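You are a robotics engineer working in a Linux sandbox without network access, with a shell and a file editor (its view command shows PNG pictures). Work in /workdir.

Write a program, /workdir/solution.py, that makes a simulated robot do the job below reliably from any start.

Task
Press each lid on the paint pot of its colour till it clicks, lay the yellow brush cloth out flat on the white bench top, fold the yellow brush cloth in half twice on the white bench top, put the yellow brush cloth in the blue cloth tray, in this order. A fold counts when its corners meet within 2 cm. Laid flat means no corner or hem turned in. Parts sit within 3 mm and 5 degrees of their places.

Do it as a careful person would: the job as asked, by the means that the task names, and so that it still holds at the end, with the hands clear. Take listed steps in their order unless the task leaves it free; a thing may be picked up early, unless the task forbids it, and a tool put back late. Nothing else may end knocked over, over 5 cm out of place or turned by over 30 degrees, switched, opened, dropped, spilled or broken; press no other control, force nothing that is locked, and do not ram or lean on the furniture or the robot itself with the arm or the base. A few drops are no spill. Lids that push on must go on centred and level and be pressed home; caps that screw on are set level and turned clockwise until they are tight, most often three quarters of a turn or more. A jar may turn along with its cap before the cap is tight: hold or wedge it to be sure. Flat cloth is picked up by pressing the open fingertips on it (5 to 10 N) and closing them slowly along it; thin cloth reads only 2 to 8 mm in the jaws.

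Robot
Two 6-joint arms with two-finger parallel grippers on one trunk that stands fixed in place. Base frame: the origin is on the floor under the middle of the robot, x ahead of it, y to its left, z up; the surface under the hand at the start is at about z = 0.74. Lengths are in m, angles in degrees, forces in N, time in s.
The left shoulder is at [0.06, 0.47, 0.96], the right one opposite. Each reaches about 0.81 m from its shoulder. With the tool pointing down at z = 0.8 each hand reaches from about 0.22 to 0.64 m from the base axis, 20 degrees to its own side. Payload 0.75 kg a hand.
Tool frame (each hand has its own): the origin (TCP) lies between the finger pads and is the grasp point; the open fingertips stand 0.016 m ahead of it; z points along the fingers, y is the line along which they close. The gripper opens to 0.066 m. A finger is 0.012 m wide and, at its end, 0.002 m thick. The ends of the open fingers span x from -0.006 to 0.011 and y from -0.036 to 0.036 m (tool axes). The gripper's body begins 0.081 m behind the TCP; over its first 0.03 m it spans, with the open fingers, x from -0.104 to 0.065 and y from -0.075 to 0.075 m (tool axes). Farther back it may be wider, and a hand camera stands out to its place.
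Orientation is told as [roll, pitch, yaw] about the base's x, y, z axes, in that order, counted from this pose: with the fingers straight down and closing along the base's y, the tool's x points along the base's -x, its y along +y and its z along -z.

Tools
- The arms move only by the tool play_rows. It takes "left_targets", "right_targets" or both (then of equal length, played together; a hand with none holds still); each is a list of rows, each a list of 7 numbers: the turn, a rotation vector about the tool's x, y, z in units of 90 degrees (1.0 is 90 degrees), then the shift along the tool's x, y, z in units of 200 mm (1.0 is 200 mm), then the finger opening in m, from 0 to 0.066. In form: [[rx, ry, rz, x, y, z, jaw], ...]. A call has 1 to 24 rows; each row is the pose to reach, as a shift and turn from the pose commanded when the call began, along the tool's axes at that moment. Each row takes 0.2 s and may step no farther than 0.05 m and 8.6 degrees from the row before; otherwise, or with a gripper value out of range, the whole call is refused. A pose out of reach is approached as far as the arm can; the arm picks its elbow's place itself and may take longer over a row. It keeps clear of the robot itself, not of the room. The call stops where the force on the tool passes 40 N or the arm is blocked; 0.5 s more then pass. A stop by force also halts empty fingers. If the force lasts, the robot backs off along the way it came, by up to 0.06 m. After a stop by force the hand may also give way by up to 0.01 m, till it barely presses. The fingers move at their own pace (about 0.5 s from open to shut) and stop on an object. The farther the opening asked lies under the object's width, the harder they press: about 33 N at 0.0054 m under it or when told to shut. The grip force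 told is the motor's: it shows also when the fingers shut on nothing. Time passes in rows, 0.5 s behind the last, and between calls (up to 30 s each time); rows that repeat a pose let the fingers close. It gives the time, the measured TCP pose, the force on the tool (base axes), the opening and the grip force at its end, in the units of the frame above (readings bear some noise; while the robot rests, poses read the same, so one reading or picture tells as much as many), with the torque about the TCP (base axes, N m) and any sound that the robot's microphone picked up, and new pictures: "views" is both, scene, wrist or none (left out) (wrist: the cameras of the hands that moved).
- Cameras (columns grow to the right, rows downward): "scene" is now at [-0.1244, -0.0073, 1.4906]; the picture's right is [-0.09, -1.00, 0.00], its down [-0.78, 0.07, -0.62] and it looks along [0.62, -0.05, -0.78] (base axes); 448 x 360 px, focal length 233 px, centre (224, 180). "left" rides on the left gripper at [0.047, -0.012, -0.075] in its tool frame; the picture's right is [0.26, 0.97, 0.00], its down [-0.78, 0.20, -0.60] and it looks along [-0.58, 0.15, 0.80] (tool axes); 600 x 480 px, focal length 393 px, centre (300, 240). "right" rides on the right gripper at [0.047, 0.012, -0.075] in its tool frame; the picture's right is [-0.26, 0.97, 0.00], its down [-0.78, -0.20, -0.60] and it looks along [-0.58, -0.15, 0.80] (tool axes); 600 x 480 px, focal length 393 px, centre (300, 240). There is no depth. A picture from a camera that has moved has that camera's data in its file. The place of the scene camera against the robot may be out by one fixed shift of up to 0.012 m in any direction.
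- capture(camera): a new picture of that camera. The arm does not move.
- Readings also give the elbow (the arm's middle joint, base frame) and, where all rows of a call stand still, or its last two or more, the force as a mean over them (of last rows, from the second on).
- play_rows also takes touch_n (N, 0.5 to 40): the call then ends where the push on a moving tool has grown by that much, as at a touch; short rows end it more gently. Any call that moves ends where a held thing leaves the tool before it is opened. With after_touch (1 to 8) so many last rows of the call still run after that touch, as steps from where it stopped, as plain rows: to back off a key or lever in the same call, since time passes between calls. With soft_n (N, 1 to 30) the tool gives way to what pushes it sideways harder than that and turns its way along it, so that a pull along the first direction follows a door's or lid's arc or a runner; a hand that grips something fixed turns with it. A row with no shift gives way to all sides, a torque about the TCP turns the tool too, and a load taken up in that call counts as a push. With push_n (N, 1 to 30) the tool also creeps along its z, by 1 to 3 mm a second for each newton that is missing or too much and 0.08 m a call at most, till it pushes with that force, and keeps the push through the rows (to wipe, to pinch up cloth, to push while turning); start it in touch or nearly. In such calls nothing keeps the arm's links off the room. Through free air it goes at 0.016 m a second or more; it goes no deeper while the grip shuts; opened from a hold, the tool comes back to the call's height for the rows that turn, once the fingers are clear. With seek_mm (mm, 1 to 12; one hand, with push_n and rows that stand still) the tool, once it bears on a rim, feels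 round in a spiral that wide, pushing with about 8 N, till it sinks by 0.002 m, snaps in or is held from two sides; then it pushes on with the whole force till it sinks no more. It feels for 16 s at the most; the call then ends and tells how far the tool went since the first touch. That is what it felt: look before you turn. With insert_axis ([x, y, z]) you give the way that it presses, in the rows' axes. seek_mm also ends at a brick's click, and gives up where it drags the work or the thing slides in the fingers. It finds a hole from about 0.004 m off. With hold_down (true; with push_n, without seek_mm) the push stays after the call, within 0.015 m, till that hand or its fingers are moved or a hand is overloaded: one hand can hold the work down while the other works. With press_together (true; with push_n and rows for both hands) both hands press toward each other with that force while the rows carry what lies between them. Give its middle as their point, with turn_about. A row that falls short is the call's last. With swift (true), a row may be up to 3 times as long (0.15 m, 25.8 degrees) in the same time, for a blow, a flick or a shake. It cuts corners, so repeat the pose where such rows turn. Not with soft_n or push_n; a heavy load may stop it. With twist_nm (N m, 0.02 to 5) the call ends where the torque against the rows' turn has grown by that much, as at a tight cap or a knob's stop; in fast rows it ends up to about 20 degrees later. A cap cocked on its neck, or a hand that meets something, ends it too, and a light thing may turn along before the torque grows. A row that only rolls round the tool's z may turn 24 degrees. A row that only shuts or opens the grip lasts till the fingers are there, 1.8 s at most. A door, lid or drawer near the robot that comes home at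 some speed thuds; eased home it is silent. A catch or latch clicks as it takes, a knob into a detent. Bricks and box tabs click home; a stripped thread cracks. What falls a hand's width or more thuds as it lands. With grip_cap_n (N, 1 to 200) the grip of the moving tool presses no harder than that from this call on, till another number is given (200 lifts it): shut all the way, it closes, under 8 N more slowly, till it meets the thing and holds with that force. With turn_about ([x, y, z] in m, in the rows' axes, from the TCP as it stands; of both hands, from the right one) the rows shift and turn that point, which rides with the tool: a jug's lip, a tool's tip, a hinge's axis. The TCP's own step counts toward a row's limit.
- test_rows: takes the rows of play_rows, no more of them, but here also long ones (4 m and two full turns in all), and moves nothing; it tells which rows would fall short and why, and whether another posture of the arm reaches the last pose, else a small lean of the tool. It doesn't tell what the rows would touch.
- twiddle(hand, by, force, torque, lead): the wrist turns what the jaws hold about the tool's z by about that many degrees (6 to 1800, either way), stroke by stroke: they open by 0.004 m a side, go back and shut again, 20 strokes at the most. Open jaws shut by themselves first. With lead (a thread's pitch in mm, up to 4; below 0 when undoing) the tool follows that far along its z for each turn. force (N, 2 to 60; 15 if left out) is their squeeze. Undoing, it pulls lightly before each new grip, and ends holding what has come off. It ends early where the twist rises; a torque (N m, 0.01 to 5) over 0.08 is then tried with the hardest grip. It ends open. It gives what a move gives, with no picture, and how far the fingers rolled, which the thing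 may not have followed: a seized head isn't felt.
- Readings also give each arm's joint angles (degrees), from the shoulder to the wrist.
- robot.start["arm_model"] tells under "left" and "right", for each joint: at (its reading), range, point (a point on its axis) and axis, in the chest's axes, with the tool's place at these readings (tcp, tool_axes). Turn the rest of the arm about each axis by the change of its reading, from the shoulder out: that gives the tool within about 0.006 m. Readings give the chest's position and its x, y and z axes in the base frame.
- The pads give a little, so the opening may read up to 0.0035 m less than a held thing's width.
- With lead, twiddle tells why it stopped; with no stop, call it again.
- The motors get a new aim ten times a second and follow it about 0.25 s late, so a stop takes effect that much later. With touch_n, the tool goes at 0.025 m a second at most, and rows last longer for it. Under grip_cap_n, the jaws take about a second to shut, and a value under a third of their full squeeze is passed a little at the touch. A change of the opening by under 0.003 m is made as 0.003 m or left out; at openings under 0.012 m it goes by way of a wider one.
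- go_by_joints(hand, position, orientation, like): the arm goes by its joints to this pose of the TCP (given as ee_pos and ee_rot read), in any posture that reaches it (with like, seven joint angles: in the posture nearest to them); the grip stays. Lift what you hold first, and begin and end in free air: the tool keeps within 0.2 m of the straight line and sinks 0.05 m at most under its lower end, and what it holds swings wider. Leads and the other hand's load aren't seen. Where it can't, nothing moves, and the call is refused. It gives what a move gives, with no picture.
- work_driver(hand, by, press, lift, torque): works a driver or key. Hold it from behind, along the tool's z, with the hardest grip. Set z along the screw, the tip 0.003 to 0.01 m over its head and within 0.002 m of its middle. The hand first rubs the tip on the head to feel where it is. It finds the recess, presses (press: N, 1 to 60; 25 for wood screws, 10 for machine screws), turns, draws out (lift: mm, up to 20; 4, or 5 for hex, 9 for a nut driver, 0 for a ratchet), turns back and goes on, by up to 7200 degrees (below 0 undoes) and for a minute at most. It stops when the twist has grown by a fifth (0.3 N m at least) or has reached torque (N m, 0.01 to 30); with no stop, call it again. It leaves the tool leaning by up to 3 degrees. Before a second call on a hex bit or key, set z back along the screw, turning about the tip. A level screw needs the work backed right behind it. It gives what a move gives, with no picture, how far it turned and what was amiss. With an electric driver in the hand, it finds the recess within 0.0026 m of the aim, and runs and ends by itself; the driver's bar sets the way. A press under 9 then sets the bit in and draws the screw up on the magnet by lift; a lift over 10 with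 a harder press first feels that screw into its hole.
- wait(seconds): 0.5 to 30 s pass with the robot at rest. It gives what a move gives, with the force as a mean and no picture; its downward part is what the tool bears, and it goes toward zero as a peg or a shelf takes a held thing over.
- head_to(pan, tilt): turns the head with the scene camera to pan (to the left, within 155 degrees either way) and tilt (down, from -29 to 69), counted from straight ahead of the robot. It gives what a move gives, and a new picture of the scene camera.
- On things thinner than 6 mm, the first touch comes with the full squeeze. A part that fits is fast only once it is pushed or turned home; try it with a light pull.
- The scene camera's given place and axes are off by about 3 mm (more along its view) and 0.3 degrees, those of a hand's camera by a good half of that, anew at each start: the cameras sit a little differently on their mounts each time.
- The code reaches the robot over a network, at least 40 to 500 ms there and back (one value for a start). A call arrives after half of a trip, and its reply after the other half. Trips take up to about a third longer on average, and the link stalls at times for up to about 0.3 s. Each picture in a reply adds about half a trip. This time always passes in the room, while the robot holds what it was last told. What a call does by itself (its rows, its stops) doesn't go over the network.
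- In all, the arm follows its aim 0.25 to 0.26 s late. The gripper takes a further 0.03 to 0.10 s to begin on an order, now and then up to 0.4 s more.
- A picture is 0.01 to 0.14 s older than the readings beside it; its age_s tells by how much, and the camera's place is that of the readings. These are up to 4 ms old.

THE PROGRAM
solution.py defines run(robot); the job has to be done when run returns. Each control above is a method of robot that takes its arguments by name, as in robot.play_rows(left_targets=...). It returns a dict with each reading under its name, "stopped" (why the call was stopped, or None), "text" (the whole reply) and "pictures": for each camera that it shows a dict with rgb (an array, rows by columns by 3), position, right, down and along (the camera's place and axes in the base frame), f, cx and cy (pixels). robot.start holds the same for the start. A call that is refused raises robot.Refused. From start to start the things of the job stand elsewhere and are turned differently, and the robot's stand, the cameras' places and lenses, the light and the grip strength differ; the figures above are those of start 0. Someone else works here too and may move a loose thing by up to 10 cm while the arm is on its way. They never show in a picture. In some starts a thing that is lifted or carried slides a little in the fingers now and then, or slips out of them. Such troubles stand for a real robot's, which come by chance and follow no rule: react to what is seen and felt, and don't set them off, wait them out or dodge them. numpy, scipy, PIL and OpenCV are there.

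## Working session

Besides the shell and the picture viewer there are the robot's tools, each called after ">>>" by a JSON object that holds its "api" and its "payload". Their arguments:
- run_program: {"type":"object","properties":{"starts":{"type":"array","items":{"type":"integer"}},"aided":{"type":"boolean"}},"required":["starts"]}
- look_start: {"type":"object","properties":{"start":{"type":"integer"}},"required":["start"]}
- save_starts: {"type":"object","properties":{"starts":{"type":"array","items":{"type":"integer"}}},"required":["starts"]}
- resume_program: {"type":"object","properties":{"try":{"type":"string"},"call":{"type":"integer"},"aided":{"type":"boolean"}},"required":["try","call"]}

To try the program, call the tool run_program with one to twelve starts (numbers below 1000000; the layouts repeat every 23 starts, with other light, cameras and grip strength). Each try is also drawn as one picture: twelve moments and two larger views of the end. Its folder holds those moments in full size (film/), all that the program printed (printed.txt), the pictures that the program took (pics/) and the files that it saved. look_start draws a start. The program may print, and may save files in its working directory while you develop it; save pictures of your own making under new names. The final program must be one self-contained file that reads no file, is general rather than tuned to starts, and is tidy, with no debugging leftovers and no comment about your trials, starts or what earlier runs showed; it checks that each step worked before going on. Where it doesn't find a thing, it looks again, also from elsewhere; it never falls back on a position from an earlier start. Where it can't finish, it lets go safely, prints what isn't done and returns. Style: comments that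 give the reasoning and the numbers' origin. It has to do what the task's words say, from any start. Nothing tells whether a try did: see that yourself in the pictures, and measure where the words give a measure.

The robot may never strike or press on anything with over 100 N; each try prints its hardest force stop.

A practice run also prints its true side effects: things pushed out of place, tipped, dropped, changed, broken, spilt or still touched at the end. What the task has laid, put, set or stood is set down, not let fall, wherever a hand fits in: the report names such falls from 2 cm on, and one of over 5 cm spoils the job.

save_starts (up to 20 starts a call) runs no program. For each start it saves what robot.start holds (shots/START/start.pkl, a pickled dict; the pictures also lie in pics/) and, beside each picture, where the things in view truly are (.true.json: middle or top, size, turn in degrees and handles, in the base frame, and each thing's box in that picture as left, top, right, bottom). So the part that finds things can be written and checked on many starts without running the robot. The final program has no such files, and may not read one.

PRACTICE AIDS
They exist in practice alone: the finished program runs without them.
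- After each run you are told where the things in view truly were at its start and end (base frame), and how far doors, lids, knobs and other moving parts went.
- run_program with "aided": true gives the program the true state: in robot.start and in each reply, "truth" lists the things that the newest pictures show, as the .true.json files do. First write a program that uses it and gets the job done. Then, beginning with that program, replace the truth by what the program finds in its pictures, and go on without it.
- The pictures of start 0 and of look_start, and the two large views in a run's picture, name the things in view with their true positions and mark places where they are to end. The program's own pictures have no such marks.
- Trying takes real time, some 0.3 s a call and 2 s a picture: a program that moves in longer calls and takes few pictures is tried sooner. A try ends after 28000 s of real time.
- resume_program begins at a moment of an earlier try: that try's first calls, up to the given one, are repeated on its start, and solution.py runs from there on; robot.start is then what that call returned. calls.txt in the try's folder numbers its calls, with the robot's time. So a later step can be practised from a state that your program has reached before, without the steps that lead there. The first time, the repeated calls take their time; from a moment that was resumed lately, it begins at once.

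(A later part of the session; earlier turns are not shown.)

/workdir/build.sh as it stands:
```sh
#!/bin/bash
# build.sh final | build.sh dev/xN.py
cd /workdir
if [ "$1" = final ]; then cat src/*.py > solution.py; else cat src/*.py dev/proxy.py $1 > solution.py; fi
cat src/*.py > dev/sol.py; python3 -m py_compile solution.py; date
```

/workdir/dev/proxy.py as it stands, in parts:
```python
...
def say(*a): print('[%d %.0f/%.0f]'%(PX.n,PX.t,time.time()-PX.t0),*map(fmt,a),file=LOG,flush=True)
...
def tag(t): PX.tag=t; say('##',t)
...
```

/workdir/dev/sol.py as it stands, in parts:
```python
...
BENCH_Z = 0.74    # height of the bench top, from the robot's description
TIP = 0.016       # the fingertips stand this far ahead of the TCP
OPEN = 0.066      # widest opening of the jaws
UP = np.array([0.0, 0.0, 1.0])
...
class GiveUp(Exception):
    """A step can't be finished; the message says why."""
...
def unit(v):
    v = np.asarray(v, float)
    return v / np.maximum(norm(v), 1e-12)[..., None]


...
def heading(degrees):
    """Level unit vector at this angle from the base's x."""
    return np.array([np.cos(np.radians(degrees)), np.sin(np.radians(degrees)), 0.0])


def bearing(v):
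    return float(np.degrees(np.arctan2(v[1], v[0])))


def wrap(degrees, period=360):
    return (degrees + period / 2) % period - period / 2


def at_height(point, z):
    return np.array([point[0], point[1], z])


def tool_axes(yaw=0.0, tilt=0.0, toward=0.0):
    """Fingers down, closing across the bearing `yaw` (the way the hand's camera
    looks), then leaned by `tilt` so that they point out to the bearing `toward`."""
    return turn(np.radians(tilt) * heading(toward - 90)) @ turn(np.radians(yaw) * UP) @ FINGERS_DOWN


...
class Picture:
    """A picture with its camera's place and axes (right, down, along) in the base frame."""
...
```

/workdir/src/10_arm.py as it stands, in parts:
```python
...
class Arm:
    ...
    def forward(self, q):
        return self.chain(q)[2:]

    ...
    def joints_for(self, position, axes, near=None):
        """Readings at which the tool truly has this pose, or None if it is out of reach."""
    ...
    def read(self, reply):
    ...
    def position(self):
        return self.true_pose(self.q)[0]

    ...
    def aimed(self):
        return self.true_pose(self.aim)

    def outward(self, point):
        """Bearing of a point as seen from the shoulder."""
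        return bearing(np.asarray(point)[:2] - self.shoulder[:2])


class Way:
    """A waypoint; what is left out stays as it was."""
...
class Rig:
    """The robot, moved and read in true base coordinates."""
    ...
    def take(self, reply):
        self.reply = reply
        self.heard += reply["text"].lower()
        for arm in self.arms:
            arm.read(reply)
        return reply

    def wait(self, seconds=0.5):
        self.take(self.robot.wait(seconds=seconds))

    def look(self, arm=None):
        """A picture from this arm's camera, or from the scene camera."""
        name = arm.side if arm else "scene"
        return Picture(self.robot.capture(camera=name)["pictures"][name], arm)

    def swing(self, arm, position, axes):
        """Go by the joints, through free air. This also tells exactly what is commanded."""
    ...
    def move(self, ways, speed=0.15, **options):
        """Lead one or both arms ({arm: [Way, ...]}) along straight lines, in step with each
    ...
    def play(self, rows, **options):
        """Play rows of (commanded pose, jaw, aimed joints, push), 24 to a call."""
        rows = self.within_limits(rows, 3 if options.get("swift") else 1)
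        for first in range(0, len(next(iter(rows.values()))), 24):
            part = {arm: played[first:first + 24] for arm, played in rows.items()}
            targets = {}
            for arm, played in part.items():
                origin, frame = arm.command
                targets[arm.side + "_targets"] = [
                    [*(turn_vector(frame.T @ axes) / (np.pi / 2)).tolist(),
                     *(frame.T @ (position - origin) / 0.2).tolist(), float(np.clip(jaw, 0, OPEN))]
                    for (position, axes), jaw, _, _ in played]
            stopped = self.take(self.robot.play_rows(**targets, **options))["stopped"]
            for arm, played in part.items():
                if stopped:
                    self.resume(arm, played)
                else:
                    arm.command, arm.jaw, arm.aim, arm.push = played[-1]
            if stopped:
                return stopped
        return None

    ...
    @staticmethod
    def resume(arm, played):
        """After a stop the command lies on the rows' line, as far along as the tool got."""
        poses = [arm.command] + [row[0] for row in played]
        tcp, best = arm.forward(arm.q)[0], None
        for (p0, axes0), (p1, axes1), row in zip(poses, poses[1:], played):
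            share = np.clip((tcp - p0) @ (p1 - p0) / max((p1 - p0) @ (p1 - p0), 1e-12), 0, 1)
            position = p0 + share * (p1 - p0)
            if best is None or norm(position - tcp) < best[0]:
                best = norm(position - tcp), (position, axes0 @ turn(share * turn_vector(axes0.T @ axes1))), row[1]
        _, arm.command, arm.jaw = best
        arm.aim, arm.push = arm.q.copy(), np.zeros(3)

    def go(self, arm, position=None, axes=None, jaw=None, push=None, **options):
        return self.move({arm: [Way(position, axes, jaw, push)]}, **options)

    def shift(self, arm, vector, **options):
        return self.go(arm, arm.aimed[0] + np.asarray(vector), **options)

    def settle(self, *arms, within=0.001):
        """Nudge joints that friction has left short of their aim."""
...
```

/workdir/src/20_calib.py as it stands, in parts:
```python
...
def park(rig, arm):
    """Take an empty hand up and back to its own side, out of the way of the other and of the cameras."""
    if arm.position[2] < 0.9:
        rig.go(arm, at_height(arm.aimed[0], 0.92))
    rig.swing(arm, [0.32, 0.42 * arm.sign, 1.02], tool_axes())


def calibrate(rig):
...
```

```bash
cd /workdir; python3 - <<'EOF'
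s=open('src/10_arm.py').read()
s=s.replace("""            stopped = self.take(self.robot.play_rows(**targets, **options))["stopped"]
            for arm, played in part.items():
                if stopped:
                    self.resume(arm, played)""","""            began = {arm: arm.forward(arm.q)[0] for arm in part}
            stopped = self.take(self.robot.play_rows(**targets, **options))["stopped"]
            for arm, played in part.items():
                if stopped:
                    self.resume(arm, played, arm.forward(arm.q)[0] - began[arm])""")
s=s.replace("def resume(arm, played):","def resume(arm, played, travel):").replace("tcp, best = arm.forward(arm.q)[0], None","tcp, best = arm.command[0] + travel, None")
open('src/10_arm.py','w').write(s)
EOF
cat > dev/util.py <<'EOF'
import pickle,numpy as np,cv2,glob
from sol import *
np.set_printoptions(suppress=True,linewidth=200,precision=4)
class FakeArm:
    def __init__(s,side): s.side=side; s.sign=1 if side=='left' else -1
def load(run):
    d=pickle.load(open(glob.glob(f'/workdir/runs/{run}/log.pkl')[0],'rb')); P=[]
    for q in d['pics']:
        p=Picture.__new__(Picture); p.__dict__.update(q); p.rgb=cv2.imdecode(q['png'],1); p.arm=None if q['side']=='scene' else FakeArm(q['side']); P.append(p)
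    d['pics']=P; return d
def sheet(ims,name='a',cols=4,w=400,labels=None,h=None):
    T=[]; h=h or int(w*ims[0].shape[0]/ims[0].shape[1])
    for k,im in enumerate(ims):
        if im.dtype==bool: im=im*255
        im=np.clip(im,0,255).astype(np.uint8)
        if im.ndim==2: im=np.dstack([im]*3)
        im=np.ascontiguousarray(im[:,:,::-1])
        im=cv2.resize(im,(w,h),interpolation=cv2.INTER_AREA if w<im.shape[1] else cv2.INTER_CUBIC)
        cv2.putText(im,str(labels[k] if labels else k),(4,16),0,0.5,(0,0,255),2); T.append(im)
    while len(T)%cols: T.append(T[0]*0)
    cv2.imwrite(f'/workdir/dev/{name}.png',np.vstack([np.hstack(T[i:i+cols]) for i in range(0,len(T),cols)]))
def show(runs,cols=4,w=400,f=lambda p:True,name='a'):
    P=[p for r in runs.split() for p in load(r)['pics'] if p.tag and f(p)]
    sheet([p.rgb[90:290,100:350] if p.side=='scene' else p.rgb for p in P],name,cols,w,[f'{p.n} {p.tag}' for p in P])
EOF
cat > dev/xc.py <<'EOF'
def cloth(): return PX.truth['yellow brush cloth']
def own(): return np.array(cloth()['own_corners'])
def st(t):
    c=cloth(); say(t,'own',own(),'open',c['lies_open'],'top',c['top_z'])
def comfy(arm,p,yaw,mint=0):
    for tilt in range(mint,46,5):
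        for y in sorted([wrap(yaw),wrap(yaw+180)],key=lambda y:abs(wrap(y-arm.outward(p)))):
            R=tool_axes(y,tilt,arm.outward(p))
            if arm.joints_for(p,R) is not None and arm.joints_for(p+0.01*heading(arm.outward(p)),R) is not None: return R
    raise GiveUp('reach %s'%p)
def top_view(rig,arm,c,h=0.42):
    c=np.array(c); az=arm.outward(c)
    for back in np.arange(0,0.4,0.03):
        cam=at_height(c,BENCH_Z+h)-back*heading(az)
        tilt=np.degrees(np.arctan2(back,h))-33
        R=tool_axes(az-arm.sign*8,tilt,az); p=cam-R@np.array([0.047,-0.012*arm.sign,-0.075])
        if arm.joints_for(p,R) is not None: break
    rig.swing(arm,p,R); rig.wait(); return rig.look(arm)
def pinch(rig,arm,p,R,opening,force=7,z=BENCH_Z+0.001):
    tip=at_height(p,z)-TIP*R[:,2]
    rig.swing(arm,tip+0.09*UP,R); rig.go(arm,tip+0.02*UP,jaw=opening); rig.settle(arm)
    rig.move({arm:[Way(tip),Way(push=-force*UP)]},speed=.04); say('pressed',arm.position,arm.force); rig.look(arm)
    rig.go(arm,jaw=0,speed=.04); say('closed',arm.position,arm.width); rig.look(arm)
    rig.move({arm:[Way(push=0*UP),Way(tip+0.04*UP)]},speed=.06); say('lifted',arm.position,arm.width); rig.look(arm)
EOF
cat > dev/x5.py <<'EOF'
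def main(robot):
    rig=Rig(robot); calibrate(rig); a=rig.right; b=rig.left
    tag('start'); rig.look(); st('start'); c=np.array(cloth()['centre'])
    R=comfy(a,at_height(c,.77),a.outward(c))
    rig.swing(a,at_height(c,.88),R); rig.go(a,at_height(c,.765),speed=.08); rig.go(a,jaw=0); say('w',a.width); tag('grab'); rig.look(a)
    for k in range(3):
        p=np.array([.52,-.08,1.2]); R=tool_axes(a.outward(p),45,a.outward(p))
        rig.move({a:[Way(at_height(a.aimed[0],.9)),Way(np.array([.45,-.1,1.1]),R),Way(p)]}); rig.wait(1)
        tag('hang'); rig.look(); st('hang'); say('tcp',a.position,a.width)
        rig.swing(b,[.3,.25,.95],tool_axes(-45,45,-45)); rig.wait(); rig.look(b); park(rig,b)
        L=a.position[2]-own()[:,2].min()
        z=BENCH_Z+L-0.03
        rig.move({a:[Way(np.array([.56,-.08,z])),Way(np.array([max(.25,.56-L*.95),-.08,.78]),tool_axes(a.outward([.25,-.08]),0))]},speed=.12)
        rig.go(a,at_height(a.aimed[0],.765)); rig.go(a,jaw=.04); rig.shift(a,.1*UP); rig.go(a,jaw=OPEN)
        tag('laid'); top_view(rig,a,[.43,-.08,0]); st('laid')
        if k==2: break
        o=own(); far=o[o[:,0].argmax()]; c=np.array(cloth()['centre']); d=unit(at_height(c-far,0)); p=far+0.025*d
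        tag('pinch'); pinch(rig,a,p,comfy(a,at_height(p,.756),bearing(d)+90*k),0.035)
EOF
cat dev/xc.py dev/x5.py > dev/_x.py; ./build.sh dev/_x.py
```

```text
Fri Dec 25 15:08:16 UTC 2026
```

>>> {"api": "run_program", "payload": {"starts": [5,6], "aided": true}}

```text
start 5: the program ran to its end; ended at 224 s after 118 calls; force stops 0; side effects: none; picture: runs/008_start5/film.png
truly, at the start (base frame, m): paint pot strip middle [0.426, 0.234, 0.766], turned -88.0 degrees; blue pot lid middle [0.309, 0.18, 0.754], turned 90.0 degrees; green pot lid middle [0.31, 0.107, 0.752], turned 35.0 degrees; red pot lid middle [0.35, 0.344, 0.754], turned 146.0 degrees; black pot lid middle [0.335, 0.264, 0.754], turned 92.0 degrees; yellow brush cloth middle [0.437, -0.137, 0.761], its own corners [[0.36, -0.217, 0.749], [0.459, -0.159, 0.741], [0.505, -0.061, 0.741], [0.34, -0.154, 0.746]], 23% lying open; white bench top top [0.6, -0.23, 0.74], turned -90.0 degrees; cloth tray top [0.449, -0.436, 0.744], turned -90.0 degrees; paint pot board middle [0.381, 0.232, 0.744], turned -88.0 degrees
truly, at the end (base frame, m): paint pot strip middle [0.426, 0.234, 0.766], turned -88.0 degrees; blue pot lid middle [0.309, 0.18, 0.754], turned 90.0 degrees; green pot lid middle [0.31, 0.107, 0.752], turned 35.0 degrees; red pot lid middle [0.35, 0.344, 0.754], turned 146.0 degrees; black pot lid middle [0.335, 0.264, 0.754], turned 92.0 degrees; yellow brush cloth middle [0.408, -0.119, 0.752], its own corners [[0.54, -0.165, 0.741], [0.307, -0.061, 0.745], [0.34, -0.07, 0.743], [0.463, -0.109, 0.741]], 31% lying open; white bench top top [0.6, -0.23, 0.74], turned -90.0 degrees; cloth tray top [0.449, -0.436, 0.744], turned -90.0 degrees; paint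 pot board middle [0.381, 0.232, 0.744], turned -88.0 degrees
Traceback (most recent call last):
  File "solution.py", line 610, in run
    try: main(PX)
         ~~~~^^^^
  File "solution.py", line 649, in main
    rig.move({a:[Way(np.array([.56,-.08,z])),Way(np.array([max(.25,.56-L*.95),-.08,.78]),tool_axes(a.outward([.25,-.08]),0))]},speed=.12)
    ~~~~~~~~^^^^^^^^^^^^^^^^^^^^^^^^^^^^^^^^^^^^^^^^^^^^^^^^^^^^^^^^^^^^^^^^^^^^^^^^^^^^^^^^^^^^^^^^^^^^^^^^^^^^^^^^^^^^^^^^^^^^^^^^^^^^^
  File "solution.py", line 357, in move
    raise GiveUp("a pose is out of reach")
<run_path>.GiveUp: a pose is out of reach

start 6: the program ran to its end; ended at 213 s after 118 calls; force stops 0; side effects: brush cloth is still touched; picture: runs/008_start6/film.png
truly, at the start (base frame, m): paint pot strip middle [0.396, 0.242, 0.766], turned -87.0 degrees; blue pot lid middle [0.308, 0.204, 0.754], turned 93.0 degrees; green pot lid middle [0.315, 0.095, 0.751], turned -37.0 degrees; red pot lid middle [0.278, 0.362, 0.754], turned 68.0 degrees; black pot lid middle [0.304, 0.272, 0.754], turned 93.0 degrees; yellow brush cloth middle [0.481, -0.093, 0.763], its own corners [[0.381, -0.157, 0.75], [0.492, -0.104, 0.741], [0.528, -0.017, 0.741], [0.378, -0.1, 0.741]], 22% lying open; white bench top top [0.6, -0.23, 0.74], turned -90.0 degrees; cloth tray top [0.447, -0.472, 0.744], turned -66.0 degrees; paint pot board middle [0.351, 0.24, 0.744], turned -87.0 degrees
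truly, at the end (base frame, m): paint pot strip middle [0.396, 0.242, 0.766], turned -87.0 degrees; blue pot lid middle [0.308, 0.204, 0.754], turned 93.0 degrees; green pot lid middle [0.315, 0.095, 0.751], turned -37.0 degrees; red pot lid middle [0.278, 0.362, 0.754], turned 68.0 degrees; black pot lid middle [0.304, 0.272, 0.754], turned 93.0 degrees; yellow brush cloth middle [0.53, -0.065, 0.958], its own corners [[0.532, -0.073, 1.196], [0.613, -0.09, 0.843], [0.457, -0.054, 0.744], [0.557, -0.106, 0.939]], 11% lying open; white bench top top [0.6, -0.23, 0.74], turned -90.0 degrees; cloth tray top [0.447, -0.472, 0.744], turned -66.0 degrees; paint pot board middle [0.351, 0.24, 0.744], turned -87.0 degrees
Traceback (most recent call last):
  File "solution.py", line 610, in run
    try: main(PX)
         ~~~~^^^^
  File "solution.py", line 649, in main
    rig.move({a:[Way(np.array([.56,-.08,z])),Way(np.array([max(.25,.56-L*.95),-.08,.78]),tool_axes(a.outward([.25,-.08]),0))]},speed=.12)
    ~~~~~~~~^^^^^^^^^^^^^^^^^^^^^^^^^^^^^^^^^^^^^^^^^^^^^^^^^^^^^^^^^^^^^^^^^^^^^^^^^^^^^^^^^^^^^^^^^^^^^^^^^^^^^^^^^^^^^^^^^^^^^^^^^^^^^
  File "solution.py", line 357, in move
    raise GiveUp("a pose is out of reach")
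<run_path>.GiveUp: a pose is out of reach
```

```bash
cd /workdir; cut -c1-220 runs/008_start5/log.txt; cd dev; python3 -c "
from util import *
show('008_start5',5,380)"
```

```text
[54 70/75] ## start
[55 70/85] start own [[ 0.36  -0.217  0.749] [ 0.459 -0.159  0.741] [ 0.505 -0.061  0.741] [ 0.34  -0.154  0.746]] open 0.23 top 0.807
[58 102/99] w 0.0044
[58 102/99] ## grab
[61 109/117] ## hang
[62 109/118] hang own [[ 0.465 -0.148  1.125] [ 0.576 -0.126  1.024] [ 0.565 -0.031  1.088] [ 0.525 -0.093  1.104]] open 0.14 top 1.235
[62 109/118] tcp [ 0.5206 -0.0817  1.202 ] 0.0044
[72 134/170] ## laid
[75 138/174] laid own [[ 0.35  -0.185  0.741] [ 0.552 -0.142  0.748] [ 0.542 -0.025  0.744] [ 0.415 -0.145  0.741]] open 0.27 top 0.798
[75 138/174] ## pinch
[81 149/190] pressed [ 0.5288 -0.1316  0.7575] [-2.5 -1.8  5.6]
[83 158/208] closed [ 0.5294 -0.1311  0.7574] 0.0056
[85 161/217] lifted [ 0.5287 -0.1331  0.7942] 0.0019
[88 169/235] ## hang
[89 169/236] hang own [[ 0.495 -0.161  0.785] [ 0.562 -0.058  1.085] [ 0.529 -0.089  1.04 ] [ 0.457 -0.131  0.774]] open 0.12 top 1.196
[89 169/236] tcp [ 0.5201 -0.0832  1.2032] 0.0019
[99 190/277] ## laid
[102 193/280] laid own [[ 0.534 -0.161  0.741] [ 0.296 -0.058  0.744] [ 0.328 -0.066  0.743] [ 0.453 -0.102  0.741]] open 0.3 top 0.784
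[102 193/280] ## pinch
[106 202/289] pressed [ 0.5106 -0.1527  0.7585] [-1.5 -0.6  6.4]
[108 206/299] closed [ 0.51   -0.1507  0.7583] 0
[110 209/305] lifted [ 0.5106 -0.1531  0.7944] 0
[113 216/309] ## hang
[114 216/310] hang own [[ 0.54  -0.165  0.741] [ 0.307 -0.061  0.745] [ 0.34  -0.07   0.743] [ 0.463 -0.109  0.741]] open 0.31 top 0.784
[114 216/310] tcp [ 0.5197 -0.083   1.2096] 0
[118 224/314] Traceback (most recent call last):
  File "solution.py", line 610, in run
    try: main(PX)
         ~~~~^^^^
  File "solution.py", line 649, in main
    rig.move({a:[Way(np.array([.56,-.08,z])),Way(np.array([max(.25,.56-L*.95),-.08,.78]),tool_axes(a.outward([.25,-.08]),0))]},speed=.12)
    ~~~~~~~~^^^^^^^^^^^^^^^^^^^^^^^^^^^^^^^^^^^^^^^^^^^^^^^^^^^^^^^^^^^^^^^^^^^^^^^^^^^^^^^^^^^^^^^^^^^^^^^^^^^^^^^^^^^^^^^^^^^^^^^^^^^^^
  File "solution.py", line 357, in move
    raise GiveUp("a pose is out of reach")
<run_path>.GiveUp: a pose is out of reach

[118 224/314] end
```

View /workdir/dev/a.png

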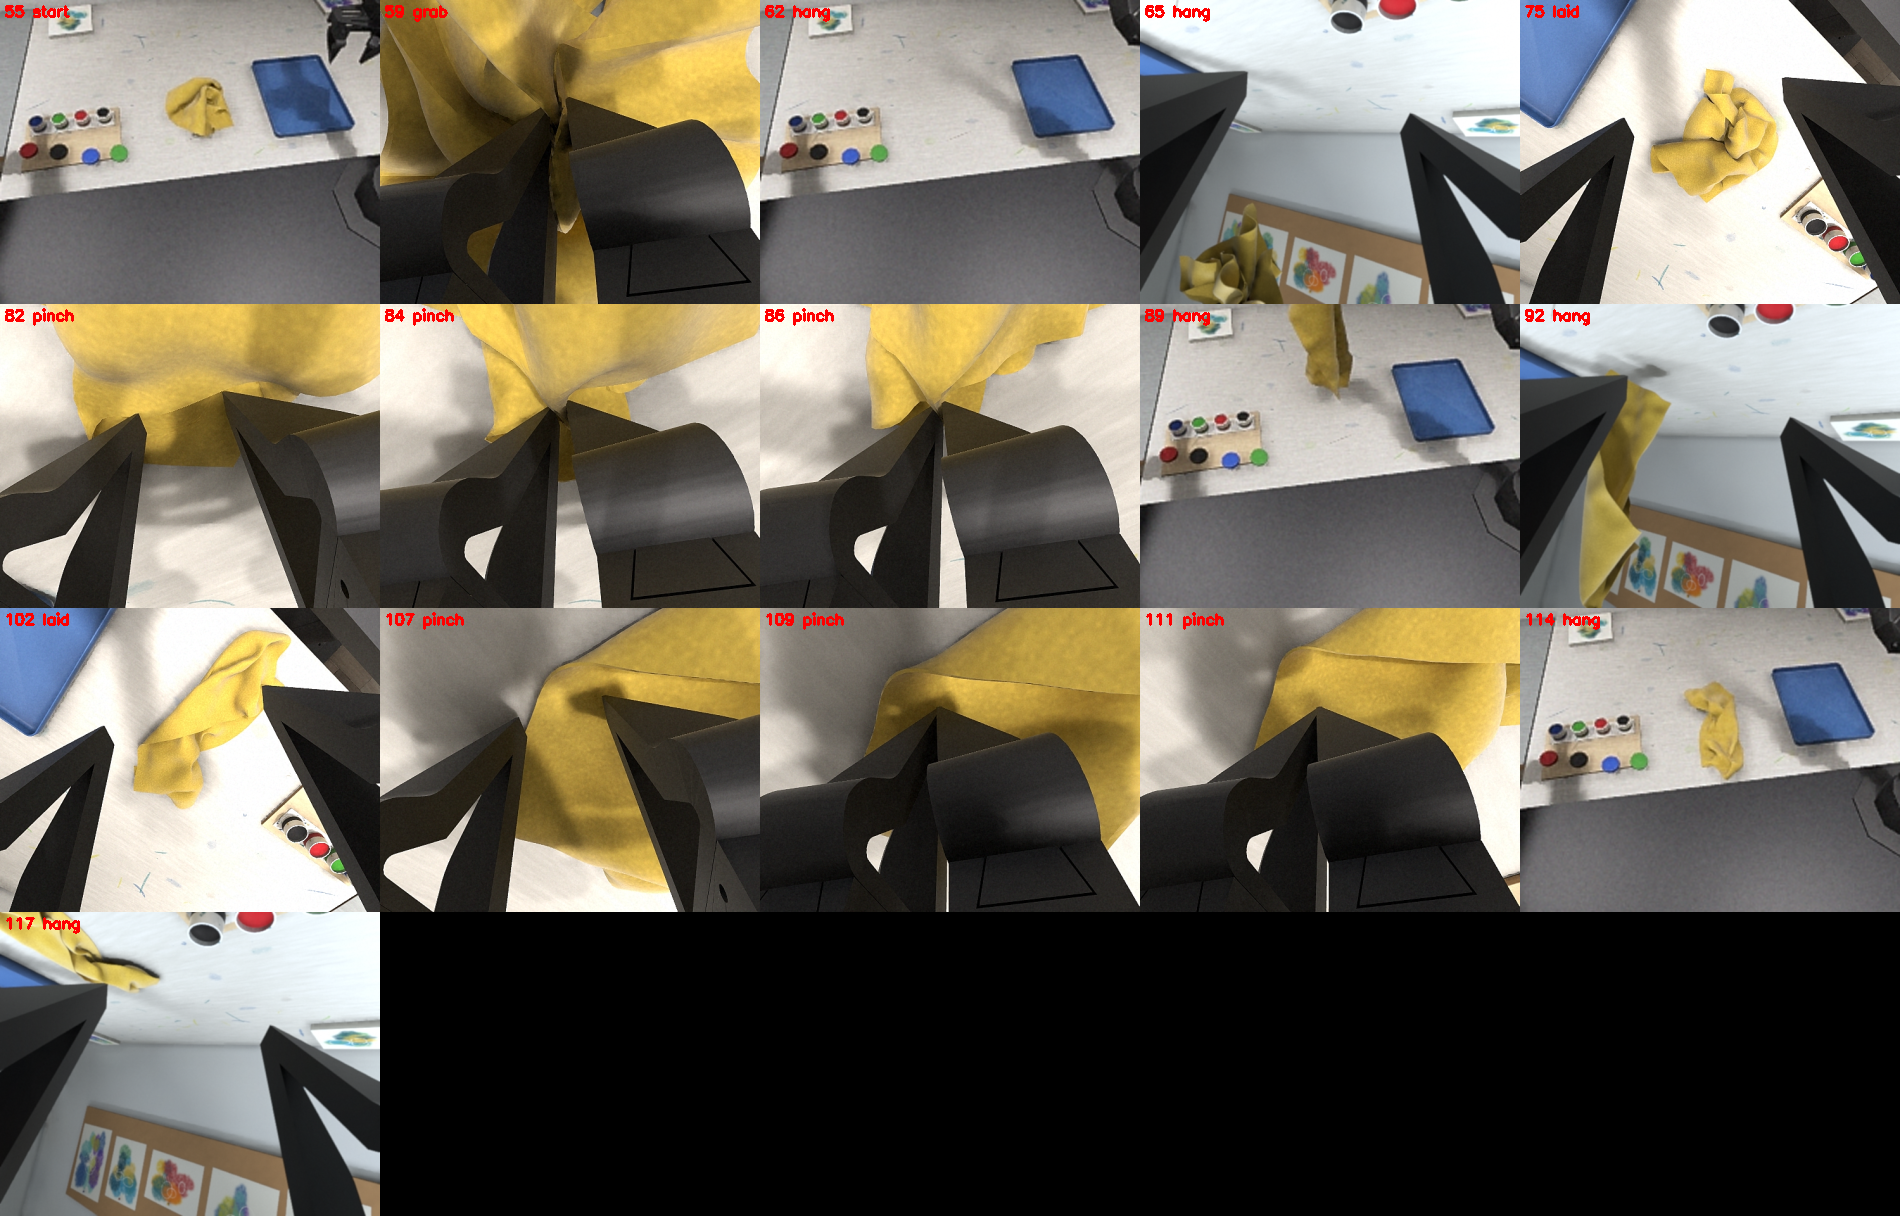

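```bash
cd /workdir; cut -c1-220 runs/008_start6/log.txt | head -24; cd dev; python3 -c "
from util import *
show('008_start6',5,380)"
```

```text
[54 66/75] ## start
[55 66/85] start own [[ 0.381 -0.157  0.75 ] [ 0.492 -0.104  0.741] [ 0.528 -0.017  0.741] [ 0.378 -0.1    0.741]] open 0.22 top 0.806
[58 99/99] w 0.0062
[58 99/99] ## grab
[61 106/120] ## hang
[62 106/121] hang own [[ 0.465 -0.139  1.109] [ 0.531 -0.073  1.114] [ 0.551 -0.037  1.071] [ 0.496 -0.047  1.081]] open 0.12 top 1.237
[62 106/121] tcp [ 0.5182 -0.0821  1.2033] 0.006
[72 126/174] ## laid
[75 130/177] laid own [[ 0.352 -0.178  0.752] [ 0.518 -0.077  0.746] [ 0.541 -0.047  0.741] [ 0.436 -0.067  0.741]] open 0.22 top 0.802
[75 130/177] ## pinch
[80 139/193] pressed [ 0.5159 -0.0584  0.7595] [ 0.3 -0.2  7.1]
[82 148/214] closed [ 0.515  -0.059   0.7593] 0.0032
[84 151/229] lifted [ 0.5153 -0.0596  0.791 ] 0.003
[87 157/247] ## hang
[88 157/248] hang own [[ 0.477 -0.134  0.912] [ 0.522 -0.083  1.181] [ 0.548 -0.06   1.106] [ 0.4   -0.111  0.955]] open 0.14 top 1.211
[88 157/248] tcp [ 0.5191 -0.0821  1.2032] 0.003
[98 178/292] ## laid
[101 181/294] laid own [[ 0.501 -0.134  0.747] [ 0.278 -0.095  0.746] [ 0.337 -0.055  0.749] [ 0.424 -0.124  0.741]] open 0.2 top 0.792
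[101 181/294] ## pinch
[106 191/302] pressed [ 0.4765 -0.1319  0.7571] [0.5 0.6 7.6]
[108 196/314] closed [ 0.4756 -0.1327  0.757 ] 0.0016
[110 199/320] lifted [ 0.4766 -0.1322  0.7938] 0.0016
[113 206/338] ## hang
[114 206/340] hang own [[ 0.533 -0.073  1.195] [ 0.616 -0.091  0.843] [ 0.457 -0.054  0.745] [ 0.556 -0.107  0.938]] open 0.11 top 1.21
```

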